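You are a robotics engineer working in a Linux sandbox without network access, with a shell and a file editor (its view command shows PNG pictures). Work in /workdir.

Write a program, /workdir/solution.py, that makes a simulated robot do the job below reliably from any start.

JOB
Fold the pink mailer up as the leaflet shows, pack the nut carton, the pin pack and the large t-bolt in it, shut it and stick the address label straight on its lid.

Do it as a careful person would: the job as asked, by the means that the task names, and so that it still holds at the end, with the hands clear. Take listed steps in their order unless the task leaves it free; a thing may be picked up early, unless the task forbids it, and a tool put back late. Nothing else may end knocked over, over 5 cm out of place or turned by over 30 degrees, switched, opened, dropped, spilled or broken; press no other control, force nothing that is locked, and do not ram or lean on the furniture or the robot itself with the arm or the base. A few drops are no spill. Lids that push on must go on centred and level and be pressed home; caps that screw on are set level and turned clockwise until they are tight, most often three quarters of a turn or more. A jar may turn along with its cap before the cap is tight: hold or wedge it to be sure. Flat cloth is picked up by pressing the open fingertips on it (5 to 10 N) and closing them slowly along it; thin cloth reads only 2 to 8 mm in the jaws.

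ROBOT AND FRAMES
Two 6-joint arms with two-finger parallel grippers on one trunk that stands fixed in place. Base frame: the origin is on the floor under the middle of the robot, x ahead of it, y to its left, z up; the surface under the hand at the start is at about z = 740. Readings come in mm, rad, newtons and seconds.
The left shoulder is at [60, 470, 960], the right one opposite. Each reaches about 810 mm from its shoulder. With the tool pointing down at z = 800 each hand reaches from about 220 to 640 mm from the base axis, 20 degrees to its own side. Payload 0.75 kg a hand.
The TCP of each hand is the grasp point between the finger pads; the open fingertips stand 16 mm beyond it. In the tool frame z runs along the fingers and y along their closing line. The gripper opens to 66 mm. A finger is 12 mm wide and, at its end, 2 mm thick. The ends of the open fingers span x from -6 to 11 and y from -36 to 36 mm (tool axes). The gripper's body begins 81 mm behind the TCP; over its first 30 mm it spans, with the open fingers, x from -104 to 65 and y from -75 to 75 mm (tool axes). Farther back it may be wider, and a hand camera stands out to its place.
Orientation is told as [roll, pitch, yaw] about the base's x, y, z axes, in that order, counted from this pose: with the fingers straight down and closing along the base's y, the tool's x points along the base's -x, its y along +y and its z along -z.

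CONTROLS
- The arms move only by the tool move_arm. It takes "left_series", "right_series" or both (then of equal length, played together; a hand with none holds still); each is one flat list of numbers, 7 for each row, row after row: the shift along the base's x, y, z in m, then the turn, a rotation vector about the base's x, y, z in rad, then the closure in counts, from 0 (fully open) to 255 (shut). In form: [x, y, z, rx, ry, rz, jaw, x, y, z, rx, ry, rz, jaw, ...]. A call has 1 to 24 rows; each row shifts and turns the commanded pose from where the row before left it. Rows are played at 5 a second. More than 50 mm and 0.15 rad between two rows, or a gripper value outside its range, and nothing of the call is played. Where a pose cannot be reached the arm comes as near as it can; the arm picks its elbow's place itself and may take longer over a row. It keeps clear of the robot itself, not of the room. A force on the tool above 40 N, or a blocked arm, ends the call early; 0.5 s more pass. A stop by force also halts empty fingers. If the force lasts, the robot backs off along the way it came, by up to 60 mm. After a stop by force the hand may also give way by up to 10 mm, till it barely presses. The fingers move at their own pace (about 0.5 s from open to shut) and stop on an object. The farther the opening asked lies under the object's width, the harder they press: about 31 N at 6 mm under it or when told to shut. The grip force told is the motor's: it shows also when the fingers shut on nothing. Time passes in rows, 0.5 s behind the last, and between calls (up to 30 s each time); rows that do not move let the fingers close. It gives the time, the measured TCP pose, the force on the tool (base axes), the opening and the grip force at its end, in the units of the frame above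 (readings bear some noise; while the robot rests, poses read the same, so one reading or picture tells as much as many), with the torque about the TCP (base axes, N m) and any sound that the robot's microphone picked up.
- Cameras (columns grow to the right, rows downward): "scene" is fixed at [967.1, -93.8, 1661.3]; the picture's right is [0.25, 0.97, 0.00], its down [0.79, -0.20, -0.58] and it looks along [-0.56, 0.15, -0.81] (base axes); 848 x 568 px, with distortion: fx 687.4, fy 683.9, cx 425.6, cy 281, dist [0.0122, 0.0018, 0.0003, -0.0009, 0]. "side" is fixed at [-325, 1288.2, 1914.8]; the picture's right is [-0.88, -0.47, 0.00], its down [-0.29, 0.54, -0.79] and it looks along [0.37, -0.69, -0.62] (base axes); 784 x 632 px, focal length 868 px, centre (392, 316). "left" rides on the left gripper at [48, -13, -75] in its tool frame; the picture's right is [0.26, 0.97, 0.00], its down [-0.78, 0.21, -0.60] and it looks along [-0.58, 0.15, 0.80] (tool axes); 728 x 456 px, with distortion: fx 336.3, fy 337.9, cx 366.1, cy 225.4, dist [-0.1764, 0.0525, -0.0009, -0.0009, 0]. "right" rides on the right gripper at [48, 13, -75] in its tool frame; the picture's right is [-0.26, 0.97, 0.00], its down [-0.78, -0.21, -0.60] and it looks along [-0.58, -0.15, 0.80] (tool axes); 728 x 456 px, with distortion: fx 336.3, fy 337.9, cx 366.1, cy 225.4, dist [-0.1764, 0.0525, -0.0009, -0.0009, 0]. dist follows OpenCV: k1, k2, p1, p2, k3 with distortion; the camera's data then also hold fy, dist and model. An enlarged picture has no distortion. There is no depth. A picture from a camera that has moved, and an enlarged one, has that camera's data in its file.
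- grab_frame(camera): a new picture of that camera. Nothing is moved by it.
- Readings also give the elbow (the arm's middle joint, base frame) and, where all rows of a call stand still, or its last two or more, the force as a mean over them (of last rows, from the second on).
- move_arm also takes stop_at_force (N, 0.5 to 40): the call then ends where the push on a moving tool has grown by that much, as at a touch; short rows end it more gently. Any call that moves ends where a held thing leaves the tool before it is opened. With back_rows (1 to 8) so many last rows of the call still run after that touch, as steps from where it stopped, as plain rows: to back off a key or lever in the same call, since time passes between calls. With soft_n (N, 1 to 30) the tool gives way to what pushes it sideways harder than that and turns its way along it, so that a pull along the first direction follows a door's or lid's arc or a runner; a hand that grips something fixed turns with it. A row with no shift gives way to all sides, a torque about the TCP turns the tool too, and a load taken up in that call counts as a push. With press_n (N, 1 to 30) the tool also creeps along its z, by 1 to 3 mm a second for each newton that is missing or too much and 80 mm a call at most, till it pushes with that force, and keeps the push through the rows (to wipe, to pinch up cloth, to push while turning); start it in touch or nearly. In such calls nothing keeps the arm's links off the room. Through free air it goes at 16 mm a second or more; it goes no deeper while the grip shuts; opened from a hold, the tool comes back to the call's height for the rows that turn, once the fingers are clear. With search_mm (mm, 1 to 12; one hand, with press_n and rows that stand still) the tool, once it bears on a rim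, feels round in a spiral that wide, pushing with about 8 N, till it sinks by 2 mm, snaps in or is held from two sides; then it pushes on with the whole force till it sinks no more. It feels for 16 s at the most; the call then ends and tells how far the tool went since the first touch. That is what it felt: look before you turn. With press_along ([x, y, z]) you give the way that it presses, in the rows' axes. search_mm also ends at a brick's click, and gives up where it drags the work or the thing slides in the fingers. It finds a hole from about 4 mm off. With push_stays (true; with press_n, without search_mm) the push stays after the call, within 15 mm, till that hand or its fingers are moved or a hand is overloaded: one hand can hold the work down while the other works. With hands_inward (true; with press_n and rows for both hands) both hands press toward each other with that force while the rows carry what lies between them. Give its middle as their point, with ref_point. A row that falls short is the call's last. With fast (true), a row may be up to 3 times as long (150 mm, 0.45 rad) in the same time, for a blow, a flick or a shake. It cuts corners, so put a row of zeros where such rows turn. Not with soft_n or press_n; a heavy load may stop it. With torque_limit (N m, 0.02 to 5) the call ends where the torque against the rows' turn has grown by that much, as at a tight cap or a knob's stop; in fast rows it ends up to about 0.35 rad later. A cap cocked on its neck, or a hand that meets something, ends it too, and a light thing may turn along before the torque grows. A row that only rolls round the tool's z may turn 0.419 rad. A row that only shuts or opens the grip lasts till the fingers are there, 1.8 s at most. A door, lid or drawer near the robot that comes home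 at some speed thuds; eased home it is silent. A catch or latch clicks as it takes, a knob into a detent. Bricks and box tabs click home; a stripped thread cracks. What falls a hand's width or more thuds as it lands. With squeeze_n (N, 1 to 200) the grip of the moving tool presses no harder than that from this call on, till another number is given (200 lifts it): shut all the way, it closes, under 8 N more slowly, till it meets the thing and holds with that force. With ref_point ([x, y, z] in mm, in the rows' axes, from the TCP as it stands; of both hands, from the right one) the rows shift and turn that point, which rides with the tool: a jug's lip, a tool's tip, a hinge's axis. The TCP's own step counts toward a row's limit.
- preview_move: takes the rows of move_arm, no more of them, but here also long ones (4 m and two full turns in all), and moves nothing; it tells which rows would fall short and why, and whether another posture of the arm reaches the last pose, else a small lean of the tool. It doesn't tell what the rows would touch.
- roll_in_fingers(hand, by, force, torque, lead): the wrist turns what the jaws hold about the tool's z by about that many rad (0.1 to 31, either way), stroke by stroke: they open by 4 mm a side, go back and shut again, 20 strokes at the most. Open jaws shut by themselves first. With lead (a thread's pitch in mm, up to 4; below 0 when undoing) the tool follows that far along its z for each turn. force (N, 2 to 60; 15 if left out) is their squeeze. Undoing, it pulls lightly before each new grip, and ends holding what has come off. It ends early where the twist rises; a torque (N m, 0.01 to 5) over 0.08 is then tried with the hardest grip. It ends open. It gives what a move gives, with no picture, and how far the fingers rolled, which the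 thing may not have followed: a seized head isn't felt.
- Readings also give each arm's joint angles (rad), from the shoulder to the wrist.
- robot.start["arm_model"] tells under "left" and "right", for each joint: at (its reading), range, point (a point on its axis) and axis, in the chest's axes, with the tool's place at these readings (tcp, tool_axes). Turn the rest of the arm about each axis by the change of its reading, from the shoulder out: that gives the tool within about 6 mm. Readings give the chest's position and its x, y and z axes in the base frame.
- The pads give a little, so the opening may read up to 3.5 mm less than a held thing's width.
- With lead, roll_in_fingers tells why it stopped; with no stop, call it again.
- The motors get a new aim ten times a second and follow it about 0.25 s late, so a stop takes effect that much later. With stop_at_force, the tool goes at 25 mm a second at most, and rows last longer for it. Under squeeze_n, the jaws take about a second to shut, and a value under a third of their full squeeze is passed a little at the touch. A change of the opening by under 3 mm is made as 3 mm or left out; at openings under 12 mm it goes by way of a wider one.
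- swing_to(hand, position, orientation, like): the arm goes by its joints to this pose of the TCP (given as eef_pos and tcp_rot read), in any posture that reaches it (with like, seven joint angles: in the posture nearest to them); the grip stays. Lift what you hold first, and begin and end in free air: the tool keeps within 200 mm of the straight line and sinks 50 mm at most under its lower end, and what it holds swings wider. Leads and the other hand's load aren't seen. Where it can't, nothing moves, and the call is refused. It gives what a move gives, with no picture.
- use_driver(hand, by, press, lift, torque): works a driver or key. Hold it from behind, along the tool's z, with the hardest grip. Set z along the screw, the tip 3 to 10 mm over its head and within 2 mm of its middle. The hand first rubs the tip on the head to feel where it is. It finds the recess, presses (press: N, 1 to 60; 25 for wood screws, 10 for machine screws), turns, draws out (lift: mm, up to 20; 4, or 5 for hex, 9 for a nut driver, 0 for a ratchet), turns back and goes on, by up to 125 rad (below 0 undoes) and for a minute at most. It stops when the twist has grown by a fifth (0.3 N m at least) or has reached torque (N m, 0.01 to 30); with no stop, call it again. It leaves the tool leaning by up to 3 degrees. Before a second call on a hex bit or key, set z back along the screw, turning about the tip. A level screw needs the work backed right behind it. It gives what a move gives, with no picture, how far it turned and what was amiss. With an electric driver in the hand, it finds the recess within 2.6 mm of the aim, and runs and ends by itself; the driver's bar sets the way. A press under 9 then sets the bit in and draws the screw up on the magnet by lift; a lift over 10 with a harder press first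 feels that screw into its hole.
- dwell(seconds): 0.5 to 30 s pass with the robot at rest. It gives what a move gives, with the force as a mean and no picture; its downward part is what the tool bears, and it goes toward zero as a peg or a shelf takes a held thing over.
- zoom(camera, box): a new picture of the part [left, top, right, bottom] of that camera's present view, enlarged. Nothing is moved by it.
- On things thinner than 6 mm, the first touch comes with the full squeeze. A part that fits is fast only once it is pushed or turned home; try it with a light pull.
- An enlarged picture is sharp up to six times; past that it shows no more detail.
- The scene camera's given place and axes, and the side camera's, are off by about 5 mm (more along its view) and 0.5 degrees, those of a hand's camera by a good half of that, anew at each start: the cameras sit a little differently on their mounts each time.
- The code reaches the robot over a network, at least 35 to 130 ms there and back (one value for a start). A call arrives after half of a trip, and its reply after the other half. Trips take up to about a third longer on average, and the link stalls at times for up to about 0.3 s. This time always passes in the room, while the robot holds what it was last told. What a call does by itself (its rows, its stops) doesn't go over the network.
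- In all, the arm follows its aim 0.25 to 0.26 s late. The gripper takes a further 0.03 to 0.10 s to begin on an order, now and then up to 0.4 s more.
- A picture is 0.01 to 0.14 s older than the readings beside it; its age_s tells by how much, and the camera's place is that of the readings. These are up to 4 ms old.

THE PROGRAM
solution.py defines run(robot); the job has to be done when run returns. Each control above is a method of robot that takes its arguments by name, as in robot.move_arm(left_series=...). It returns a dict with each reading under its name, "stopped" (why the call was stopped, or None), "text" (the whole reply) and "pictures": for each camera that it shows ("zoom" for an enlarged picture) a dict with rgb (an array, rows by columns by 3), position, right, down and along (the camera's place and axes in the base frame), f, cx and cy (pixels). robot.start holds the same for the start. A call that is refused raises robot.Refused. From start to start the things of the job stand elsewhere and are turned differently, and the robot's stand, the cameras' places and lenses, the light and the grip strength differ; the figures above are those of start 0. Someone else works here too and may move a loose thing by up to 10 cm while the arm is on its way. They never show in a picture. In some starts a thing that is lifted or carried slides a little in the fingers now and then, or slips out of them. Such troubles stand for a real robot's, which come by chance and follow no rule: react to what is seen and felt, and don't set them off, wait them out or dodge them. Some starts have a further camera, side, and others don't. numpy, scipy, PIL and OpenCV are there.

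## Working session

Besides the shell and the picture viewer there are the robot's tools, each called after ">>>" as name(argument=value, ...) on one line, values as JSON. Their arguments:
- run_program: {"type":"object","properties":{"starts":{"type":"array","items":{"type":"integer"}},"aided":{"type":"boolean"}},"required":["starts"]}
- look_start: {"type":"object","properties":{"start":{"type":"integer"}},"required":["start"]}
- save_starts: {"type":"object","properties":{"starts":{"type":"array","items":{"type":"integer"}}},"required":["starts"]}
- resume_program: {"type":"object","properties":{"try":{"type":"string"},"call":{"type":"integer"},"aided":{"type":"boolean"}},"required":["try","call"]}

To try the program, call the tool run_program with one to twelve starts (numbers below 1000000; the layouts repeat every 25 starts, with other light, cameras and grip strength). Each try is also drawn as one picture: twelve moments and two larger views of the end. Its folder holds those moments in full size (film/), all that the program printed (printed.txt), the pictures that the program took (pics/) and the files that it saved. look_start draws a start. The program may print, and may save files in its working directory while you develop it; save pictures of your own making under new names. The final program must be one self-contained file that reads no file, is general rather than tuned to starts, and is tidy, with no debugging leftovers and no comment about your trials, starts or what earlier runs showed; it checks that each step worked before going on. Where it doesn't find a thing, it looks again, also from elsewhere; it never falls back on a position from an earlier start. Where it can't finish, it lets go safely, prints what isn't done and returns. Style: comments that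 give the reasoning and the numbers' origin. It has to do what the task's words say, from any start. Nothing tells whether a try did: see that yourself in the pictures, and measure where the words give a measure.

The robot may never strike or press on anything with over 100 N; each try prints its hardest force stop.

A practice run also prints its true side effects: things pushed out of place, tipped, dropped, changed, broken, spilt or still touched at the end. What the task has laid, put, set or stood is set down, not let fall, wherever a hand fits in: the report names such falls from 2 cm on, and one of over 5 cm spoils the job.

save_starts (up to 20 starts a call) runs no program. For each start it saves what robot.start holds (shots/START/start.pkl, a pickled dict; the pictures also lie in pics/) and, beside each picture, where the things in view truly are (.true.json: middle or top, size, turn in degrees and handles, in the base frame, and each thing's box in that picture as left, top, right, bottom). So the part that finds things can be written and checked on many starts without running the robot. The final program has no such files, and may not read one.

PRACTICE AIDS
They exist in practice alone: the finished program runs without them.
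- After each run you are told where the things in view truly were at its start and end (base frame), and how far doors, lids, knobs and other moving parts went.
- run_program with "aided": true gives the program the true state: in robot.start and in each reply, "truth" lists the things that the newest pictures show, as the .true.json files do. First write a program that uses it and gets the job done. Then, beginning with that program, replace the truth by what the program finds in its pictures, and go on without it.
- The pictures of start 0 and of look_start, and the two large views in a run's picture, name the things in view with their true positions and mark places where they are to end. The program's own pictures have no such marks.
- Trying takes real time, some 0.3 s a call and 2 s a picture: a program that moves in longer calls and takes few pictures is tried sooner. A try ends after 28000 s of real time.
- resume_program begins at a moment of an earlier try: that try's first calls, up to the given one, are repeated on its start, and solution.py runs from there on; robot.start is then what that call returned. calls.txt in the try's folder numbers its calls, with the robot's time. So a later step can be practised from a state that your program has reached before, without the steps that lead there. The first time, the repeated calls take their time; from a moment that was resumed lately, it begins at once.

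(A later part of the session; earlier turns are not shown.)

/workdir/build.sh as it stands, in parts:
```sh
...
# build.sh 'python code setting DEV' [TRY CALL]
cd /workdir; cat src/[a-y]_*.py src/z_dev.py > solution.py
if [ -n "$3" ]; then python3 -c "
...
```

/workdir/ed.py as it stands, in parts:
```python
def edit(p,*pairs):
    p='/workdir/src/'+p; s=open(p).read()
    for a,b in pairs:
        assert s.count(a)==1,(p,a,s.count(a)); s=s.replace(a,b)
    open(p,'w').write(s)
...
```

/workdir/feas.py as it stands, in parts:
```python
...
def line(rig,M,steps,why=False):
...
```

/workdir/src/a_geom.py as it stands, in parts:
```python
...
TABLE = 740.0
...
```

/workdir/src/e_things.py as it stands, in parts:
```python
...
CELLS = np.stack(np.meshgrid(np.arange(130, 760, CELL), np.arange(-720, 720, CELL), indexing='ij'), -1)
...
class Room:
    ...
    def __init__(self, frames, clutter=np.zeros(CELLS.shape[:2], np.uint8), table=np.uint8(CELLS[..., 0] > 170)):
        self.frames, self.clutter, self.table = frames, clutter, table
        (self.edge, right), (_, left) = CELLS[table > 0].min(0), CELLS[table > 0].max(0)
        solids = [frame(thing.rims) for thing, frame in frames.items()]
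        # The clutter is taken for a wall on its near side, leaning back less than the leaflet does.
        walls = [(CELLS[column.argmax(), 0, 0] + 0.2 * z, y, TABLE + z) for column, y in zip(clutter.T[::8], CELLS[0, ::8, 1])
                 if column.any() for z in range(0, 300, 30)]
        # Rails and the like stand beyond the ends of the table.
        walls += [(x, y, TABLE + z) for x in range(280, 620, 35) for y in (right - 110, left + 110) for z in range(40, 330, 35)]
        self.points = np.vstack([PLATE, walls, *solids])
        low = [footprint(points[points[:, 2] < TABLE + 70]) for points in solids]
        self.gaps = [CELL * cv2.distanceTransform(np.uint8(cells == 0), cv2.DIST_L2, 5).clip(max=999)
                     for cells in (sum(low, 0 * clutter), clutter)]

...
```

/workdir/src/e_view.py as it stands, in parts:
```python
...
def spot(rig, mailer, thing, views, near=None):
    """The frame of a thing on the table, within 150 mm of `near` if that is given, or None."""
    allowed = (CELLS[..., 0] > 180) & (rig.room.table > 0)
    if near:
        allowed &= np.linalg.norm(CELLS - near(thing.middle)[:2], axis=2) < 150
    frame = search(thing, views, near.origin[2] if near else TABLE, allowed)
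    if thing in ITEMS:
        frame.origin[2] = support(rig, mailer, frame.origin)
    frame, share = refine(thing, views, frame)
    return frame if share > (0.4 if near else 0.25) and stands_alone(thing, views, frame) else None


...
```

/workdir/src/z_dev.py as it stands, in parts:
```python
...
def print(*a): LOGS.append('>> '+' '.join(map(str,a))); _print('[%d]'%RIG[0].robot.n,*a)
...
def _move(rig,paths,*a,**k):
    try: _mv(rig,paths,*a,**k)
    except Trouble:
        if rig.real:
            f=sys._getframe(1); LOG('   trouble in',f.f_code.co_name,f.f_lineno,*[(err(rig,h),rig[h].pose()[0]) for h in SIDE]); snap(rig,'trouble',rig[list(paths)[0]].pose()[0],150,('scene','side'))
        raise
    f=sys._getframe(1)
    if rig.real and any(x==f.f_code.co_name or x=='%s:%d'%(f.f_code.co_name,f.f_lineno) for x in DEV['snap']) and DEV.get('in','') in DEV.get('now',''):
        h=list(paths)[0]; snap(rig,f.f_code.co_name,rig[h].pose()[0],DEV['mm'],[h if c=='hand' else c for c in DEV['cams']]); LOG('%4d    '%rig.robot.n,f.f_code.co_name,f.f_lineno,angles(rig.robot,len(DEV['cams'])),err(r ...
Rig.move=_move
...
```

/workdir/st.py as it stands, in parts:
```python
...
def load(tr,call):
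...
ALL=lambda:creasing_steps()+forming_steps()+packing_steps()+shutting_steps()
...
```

```bash
cd /workdir && for d in runs/058_start* runs/057_start*; do echo $d $(grep '^end' $d/printed.txt | cut -c1-60); done; for d in runs/058_start0 runs/058_start5; do ls -l --time-style=full-iso $d | awk '{print $7,$9}' | grep -v '^00:00' | sort | awk 'NR%6==2' | cut -c1-8,19-; done; nproc; cat runs/058_start5/calls.txt | awk '{print $2}' | sort | uniq -c; head -3 runs/058_start5/calls.txt | cut -c1-200
```

```text
runs/058_start0 end: call 552 t 1071 cpu 56 retries [('pack the large t-bolt
runs/058_start1 end: call 833 t 1502 cpu 79 retries [('fold the front', 3)]
runs/058_start2 end: call 548 t 1083 cpu 63 retries [('pack the pin pack', 7
runs/058_start3 end: call 566 t 1079 cpu 53 retries [('fold the left front e
runs/058_start4 end: call 601 t 1199 cpu 50 retries [('lift the right back e
runs/058_start5 end: call 758 t 1437 cpu 77 retries [('fold the left front e
runs/058_start6 end: call 677 t 1305 cpu 51 retries [('lift the right back e
runs/058_start7 end: call 789 t 1364 cpu 59 retries [('lift the front', 4)]
runs/057_start0 end: call 393 t 723 cpu 91 retries [('lift the right inner',
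runs/057_start1 end: call 359 t 637 cpu 65 retries [('lift the left back ear
runs/057_start2 end: call 321 t 563 cpu 61 retries [('lift the left back ear
runs/057_start4 end: call 422 t 884 cpu 92 retries [] last form the box
runs/057_start5 end: call 821 t 1601 cpu 165 retries [('lift the front', 2),
runs/057_start6 end: call 99 t 164 cpu 49 retries [('lift the front', 6)] la
12:31:25 solution.py
12:36:02 s_0126_trouble_side.jpg
12:40:16 view_0229.pkl
12:45:53 view_0330.pkl
12:50:47 s_0398_roll_side_scene.jpg
12:51:24 s_0410_snap_tabs_scene.jpg
12:54:08 s_0444_snap_tabs_scene.jpg
12:56:35 view_0507.pkl
12:57:55 states.pkl
12:31:44 solution.py
12:37:35 view_0147.pkl
12:41:30 view_0247.pkl
12:47:13 view_0349.pkl
12:52:32 view_0449.pkl
12:58:46 s_0538_roll_side_scene.jpg
12:59:39 s_0555_snap_tabs_scene.jpg
13:00:15 s_0567_snap_tabs_scene.jpg
13:00:46 s_0579_snap_tabs_scene.jpg
13:02:15 s_0600_roll_side_scene.jpg
13:04:44 view_0631.pkl
13:05:50 s_0647_snap_tabs_scene.jpg
13:08:06 view_0708.pkl
13:08:38 view_0728.pkl
13:09:10 view_0748.pkl
13:09:26 truth.pkl
2
      1 1001.2
      1 1001.3
      1 1002.9
      1 1005.9
      1 1007.5
      1 1008.5
      1 1009.4
      1 1016.7
      1 1019.0
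      1 1025.5
      1 1027.3
      1 1030.9
      2 1032.1
      1 1035.9
      1 1036.0
      1 1040.0
      1 1041.6
      1 1042.5
      1 1043.5
      1 1050.6
      1 1052.8
      1 1059.4
      1 106.3
      1 1061.2
      1 1064.5
      1 1065.7
      1 1065.8
      2 1069.6
      1 107.5
      1 1073.8
      1 1075.2
      1 1079.2
      1 108.4
      1 1082.2
      2 1083.6
      1 1084.6
      1 1085.6
      1 109.8
      1 1090.4
      1 1091.7
      1 1092.7
      2 1093.5
      1 1095.8
      1 1095.9
      1 1098.5
      1 1098.6
      2 1101.2
      1 1103.4
      1 1103.5
      2 1105.3
      1 1107.9
      1 1108.0
      2 1110.2
      1 1112.4
      1 1112.5
      2 1114.3
      1 1116.9
      1 1117.0
      1 1119.6
      1 1119.7
      1 1121.8
      1 1121.9
      1 1123.7
      1 1123.8
      2 1127.1
      1 1129.7
      1 1129.8
      1 1132.0
      1 1132.1
      2 1133.9
      1 1136.9
      1 1137.0
      2 1138.2
      1 114.2
      1 1141.5
      1 1142.6
      1 1142.7
      1 1146.5
      1 1146.6
      1 115.4
      1 1150.8
      1 1152.2
      1 1156.2
      1 116.3
      1 1161.7
      1 1164.5
      1 1166.0
      1 1166.1
      1 1167.1
      1 117.7
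      2 1171.3
      1 1173.1
      1 1173.2
      2 1175.8
      1 1178.4
      1 1178.5
      1 1180.7
      1 1180.8
      2 1182.0
      1 1183.2
      1 1185.2
      1 1186.6
      1 1192.0
      1 1193.6
      1 1194.7
      1 1194.8
      2 1199.0
      1 12.3
      1 1204.8
      1 1206.4
      1 1208.1
      1 1209.1
      1 121.3
      1 1210.1
      1 1218.0
      1 122.4
      1 1220.2
      1 1226.8
      1 1228.6
      1 123.4
      1 1232.9
      1 1234.1
      1 1234.2
      2 1238.4
      1 124.6
      1 1244.9
      1 1246.7
      1 1247.8
      1 1247.9
      1 1248.9
      1 1249.8
      1 125.6
      1 1255.2
      1 1255.3
      1 1257.6
      1 1257.7
      2 1260.3
      1 1262.1
      1 1262.2
      2 1264.8
      2 1267.5
      1 1269.7
      1 1269.8
      1 1270.9
      1 1271.0
      1 1272.2
      1 1274.2
      1 1275.6
      1 1277.5
      1 1278.9
      1 1284.3
      1 1285.7
      1 1286.9
      1 129.6
      1 1291.0
      1 1292.2
      2 1292.3
      2 1296.0
      1 1299.0
      1 1299.1
      1 130.7
      1 1300.1
      1 1301.1
      1 1302.1
      1 1306.7
      1 1308.2
      1 1312.8
      1 1314.0
      1 1315.0
      1 1316.7
      1 1317.7
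      1 1320.3
      2 1322.1
      1 1327.0
      2 1328.2
      1 1328.3
      2 1331.5
      1 1334.8
      1 1334.9
      1 1336.1
      1 1340.9
      1 1342.5
      1 1347.9
      1 135.1
      1 1350.6
      1 1351.6
      1 1352.6
      1 1354.4
      1 1355.3
      1 1357.9
      1 1359.7
      1 1359.8
      2 136.3
      1 136.4
      1 1361.8
      1 1363.2
      1 1367.8
      1 1368.9
      1 1369.0
      1 1369.1
      1 1372.3
      1 1372.4
      2 1374.9
      2 1379.2
      1 1379.3
      1 1382.5
      1 1382.6
      1 1382.7
      2 1386.0
      1 1388.5
      1 1388.6
      2 1392.8
      1 1392.9
      2 1396.1
      1 1396.2
      2 1399.5
      1 140.5
      1 1402.0
      1 1402.1
      1 1406.2
      1 1406.3
      1 1406.4
      2 1409.6
      1 1409.7
      1 141.7
      1 1412.9
      1 1413.0
      2 1415.5
      1 142.7
      2 1420.0
      1 1420.1
      2 1423.3
      1 1423.4
      1 1426.6
      1 1426.7
      2 1429.2
      2 1433.5
      1 1433.6
      2 1436.8
      1 1436.9
      1 144.1
      1 148.4
      1 149.6
      1 150.6
      1 151.9
      1 155.5
      1 156.7
      1 157.7
      1 158.8
      1 159.8
      1 16.1
      1 16.2
      1 163.6
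      1 164.8
      1 169.2
      1 170.3
      1 170.4
      1 170.5
      1 174.7
      1 175.9
      1 176.9
      1 178.2
      2 18.5
      1 182.0
      1 183.2
      1 184.2
      1 185.5
      1 189.1
      1 190.3
      1 191.3
      1 192.4
      1 193.4
      1 197.6
      1 198.8
      1 203.2
      1 204.3
      1 204.4
      1 204.5
      1 208.9
      2 21.8
      1 210.1
      1 211.1
      1 212.4
      1 216.2
      1 217.4
      1 218.4
      1 219.8
      1 222.2
      1 223.3
      1 224.3
      1 225.5
      1 226.5
      1 230.4
      1 231.6
      1 235.6
      1 236.8
      2 236.9
      1 241.2
      1 242.4
      1 243.4
      1 244.8
      1 248.6
      1 249.7
      1 25.0
      1 25.1
      1 250.7
      1 252.2
      1 254.6
      1 255.7
      1 256.7
      1 257.9
      1 258.9
      1 262.9
      1 264.0
      1 267.8
      2 269.0
      1 269.1
      1 273.1
      1 274.2
      1 275.6
      1 276.4
      1 278.2
      1 279.0
      1 280.1
      1 281.0
      1 282.0
      1 283.0
      1 284.4
      1 285.9
      1 29.3
      1 29.4
      1 291.3
      1 293.7
      1 295.4
      1 296.6
      1 300.6
      2 301.8
      1 301.9
      1 307.5
      1 308.6
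      1 310.0
      1 310.8
      1 312.6
      1 313.3
      1 314.3
      1 315.7
      1 317.3
      1 323.2
      1 325.5
      1 327.3
      1 328.5
      1 33.7
      1 33.8
      1 333.9
      1 334.7
      1 335.8
      1 335.9
      1 336.0
      2 336.7
      1 342.9
      1 343.9
      1 345.1
      1 346.4
      1 347.2
      1 349.0
      1 349.7
      1 350.7
      1 351.7
      1 353.1
      1 354.6
      1 360.0
      1 361.2
      1 363.0
      1 364.2
      1 369.6
      1 37.8
      1 37.9
      1 370.8
      2 372.0
      1 372.1
      1 377.6
      1 378.8
      1 379.8
      1 381.1
      1 384.1
      1 385.5
      1 386.4
      1 387.4
      1 391.6
      1 4.2
      1 400.2
      1 401.9
      1 402.9
      1 404.1
      1 405.1
      1 408.0
      1 409.2
      1 413.2
      2 414.4
      1 414.5
      1 419.5
      1 42.5
      1 42.6
      1 420.7
      1 422.1
      1 422.8
      1 424.6
      1 425.4
      1 426.4
      1 427.3
      1 428.3
      1 429.3
      1 430.6
      1 432.2
      1 437.6
      1 438.8
      1 440.6
      1 441.7
      1 446.4
      1 447.6
      2 447.7
      1 45.2
      1 45.3
      1 454.5
      1 455.7
      1 457.0
      1 461.0
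      1 462.4
      1 463.4
      1 464.3
      1 468.3
      1 469.4
      1 471.2
      1 472.1
      1 473.3
      1 474.3
      1 478.5
      1 479.6
      1 483.2
      1 484.4
      2 484.5
      1 488.8
      1 490.0
      1 491.4
      1 492.1
      1 493.9
      1 494.7
      1 495.7
      1 497.1
      1 498.6
      2 50.0
      1 504.0
      1 505.2
      1 507.0
      1 508.1
      1 513.1
      1 514.3
      1 514.4
      1 514.5
      2 52.5
      1 522.6
      1 524.4
      1 525.6
      1 526.5
      1 527.9
      1 531.7
      1 533.2
      1 534.1
      1 535.1
      1 539.1
      1 540.2
      1 541.9
      1 542.9
      1 544.1
      1 545.0
      2 55.2
      1 550.4
      1 552.2
      1 553.4
      1 557.6
      1 558.7
      1 558.8
      1 558.9
      1 564.3
      1 565.5
      1 566.5
      1 567.9
      1 57.9
      1 572.3
      1 573.7
      1 574.7
      1 575.6
      1 577.2
      1 579.4
      1 58.0
      1 586.0
      1 587.3
      1 589.3
      1 590.7
      1 596.1
      1 597.1
      1 598.2
      1 598.3
      1 603.2
      1 604.6
      1 605.5
      1 606.5
      1 608.1
      1 61.6
      1 61.7
      1 610.2
      1 616.8
      1 618.6
      1 620.6
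      1 621.9
      1 627.3
      1 628.5
      1 628.6
      1 633.3
      1 634.7
      1 635.7
      1 636.7
      1 638.2
      1 642.0
      1 648.6
      1 65.5
      1 65.6
      1 651.6
      1 653.5
      1 654.9
      1 660.1
      1 661.3
      1 661.4
      1 662.8
      1 663.8
      1 668.0
      1 669.1
      1 669.2
      1 669.3
      1 67.0
      1 67.1
      1 67.5
      1 686.2
      1 687.4
      1 688.4
      1 689.7
      1 693.5
      1 694.7
      1 696.0
      2 70.7
      1 700.8
      1 702.0
      1 703.0
      1 704.2
      1 705.1
      1 709.5
      1 710.7
      1 714.1
      1 715.3
      2 715.5
      1 72.9
      1 720.0
      1 721.1
      1 722.1
      1 723.5
      1 726.5
      1 727.7
      1 728.6
      1 730.0
      1 732.4
      1 733.6
      1 734.5
      1 735.7
      1 736.8
      1 740.1
      1 741.3
      1 744.3
      2 745.5
      1 745.6
      1 751.6
      1 753.8
      1 755.4
      1 757.0
      1 758.1
      1 76.3
      1 76.4
      1 761.9
      1 763.1
      1 768.3
      1 771.0
      1 772.0
      1 774.0
      1 775.4
      1 778.4
      1 779.5
      1 784.9
      1 787.1
      1 788.3
      2 788.4
      1 79.8
      1 79.9
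      1 794.9
      1 797.7
      1 799.2
      1 8.8
      2 8.9
      1 80.6
      1 800.8
      1 802.0
      1 805.6
      1 806.8
      1 812.3
      1 815.1
      1 816.1
      1 818.0
      1 819.4
      1 822.4
      1 823.6
      1 829.0
      1 83.8
      1 83.9
      1 831.5
      1 832.7
      2 832.8
      1 839.4
      1 842.0
      1 843.5
      1 845.1
      1 846.3
      1 849.9
      1 851.1
      1 856.5
      1 859.2
      1 860.2
      1 862.2
      1 863.5
      1 866.7
      1 867.9
      1 873.3
      1 875.9
      1 877.0
      1 877.1
      1 877.2
      1 88.2
      2 88.5
      1 883.8
      1 886.4
      1 888.0
      1 889.6
      1 890.8
      1 894.3
      1 895.5
      1 9.0
      1 900.7
      1 903.5
      1 904.5
      1 906.4
      1 907.9
      1 911.1
      1 912.3
      1 917.7
      1 920.3
      1 921.4
      1 921.5
      1 921.6
      1 928.0
      1 931.0
      1 932.6
      1 933.7
      1 935.2
      1 936.4
      1 941.4
      1 942.6
      1 948.4
      1 951.2
      1 952.1
      1 954.1
      1 955.5
      1 960.9
      1 963.9
      1 965.0
      1 969.0
      1 970.2
      1 970.3
      1 970.4
      1 976.2
      1 977.4
      1 978.7
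      1 982.4
      1 983.8
      1 984.8
      1 985.8
      1 987.3
      1 989.5
      1 990.9
      1 992.0
      1 993.0
      1 996.2
      2 997.4
1 4.2 s move_arm
2 8.8 s move_arm
3 8.9 s grab_frame
```

```bash
cd /workdir && python3 - <<'E'
from ed import *
edit('src/e_things.py',
("(self.edge, right), (_, left) = CELLS[table > 0].min(0), CELLS[table > 0].max(0)","self.edge, end = CELLS[table > 0, 0].min(), CELLS[table > 0, 1].max()"),
("""        # Rails and the like stand beyond the ends of the table.
        walls += [(x, y, TABLE + z) for x in range(280, 620, 35) for y in (right - 110, left + 110) for z in range(40, 330, 35)]""",
"""        # A stair rail stands some 130 mm beyond the left end of the table.
        walls += [(x, end + 110, TABLE + z) for x in range(280, 620, 35) for z in range(40, 330, 35)]"""))
edit('src/e_view.py',("(rig.room.table > 0)","(cv2.dilate(rig.room.table, np.ones((21, 21))) > 0)"))
edit('src/z_dev.py',("[h if c=='hand' else c for c in DEV['cams']])","[h if c=='hand' else c for c in DEV['cams']]+[h]*(f.f_code.co_name in DEV.get('hand',())))"))
E
./build.sh "DEV.update(snap=('fold_on_lid','lower_lid','shut_lid','stick_label'),cams=('scene',),hand=('stick_label',),mm=100,keep=True)"; python3 -c "
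from st import *
rig,M=load('058_start0',462); print(line(rig,M,ALL()[12:]))"
```

```text
pnc 0.3 | ppp 0.6 | plt 0.1 | ff 0.3/0.5 | flw 1.1 | frw 2.2 | ll 0.3 | sl 1.3 | slo 0.1 | pld 0.2
Traceback (most recent call last):
  File "<stdin>", line 2, in <module>
  File "/workdir/ed.py", line 2, in edit
    p='/workdir/src/'+p; s=open(p).read()
                           ~~~~^^^
FileNotFoundError: [Errno 2] No such file or directory: '/workdir/src/src/e_things.py'
```

```bash
cd /workdir && python3 - <<'E'
from ed import *
edit('e_things.py',
("(self.edge, right), (_, left) = CELLS[table > 0].min(0), CELLS[table > 0].max(0)","self.edge, end = CELLS[table > 0, 0].min(), CELLS[table > 0, 1].max()"),
("""        # Rails and the like stand beyond the ends of the table.
        walls += [(x, y, TABLE + z) for x in range(280, 620, 35) for y in (right - 110, left + 110) for z in range(40, 330, 35)]""",
"""        # A stair rail stands some 130 mm beyond the left end of the table.
        walls += [(x, end + 110, TABLE + z) for x in range(280, 620, 35) for z in range(40, 330, 35)]"""))
edit('e_view.py',("(rig.room.table > 0)","(cv2.dilate(rig.room.table, np.ones((21, 21))) > 0)"))
edit('z_dev.py',("[h if c=='hand' else c for c in DEV['cams']])","[h if c=='hand' else c for c in DEV['cams']]+[h]*(f.f_code.co_name in DEV.get('hand',())))"))
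E
./build.sh "DEV.update(snap=('fold_on_lid','lower_lid','shut_lid','stick_label'),cams=('scene',),hand=('stick_label',),mm=100,keep=True)"; python3 -c "
from st import *
rig,M=load('058_start0',462); print(line(rig,M,ALL()[12:]))"
```

```text
pnc 0.3 | ppp 0.6 | plt 0.1 | ff 0.3/0.5 | flw 1.1 | frw 2.2 | ll 0.3 | sl 1.3 | slo 0.1 | pld 0.2
```

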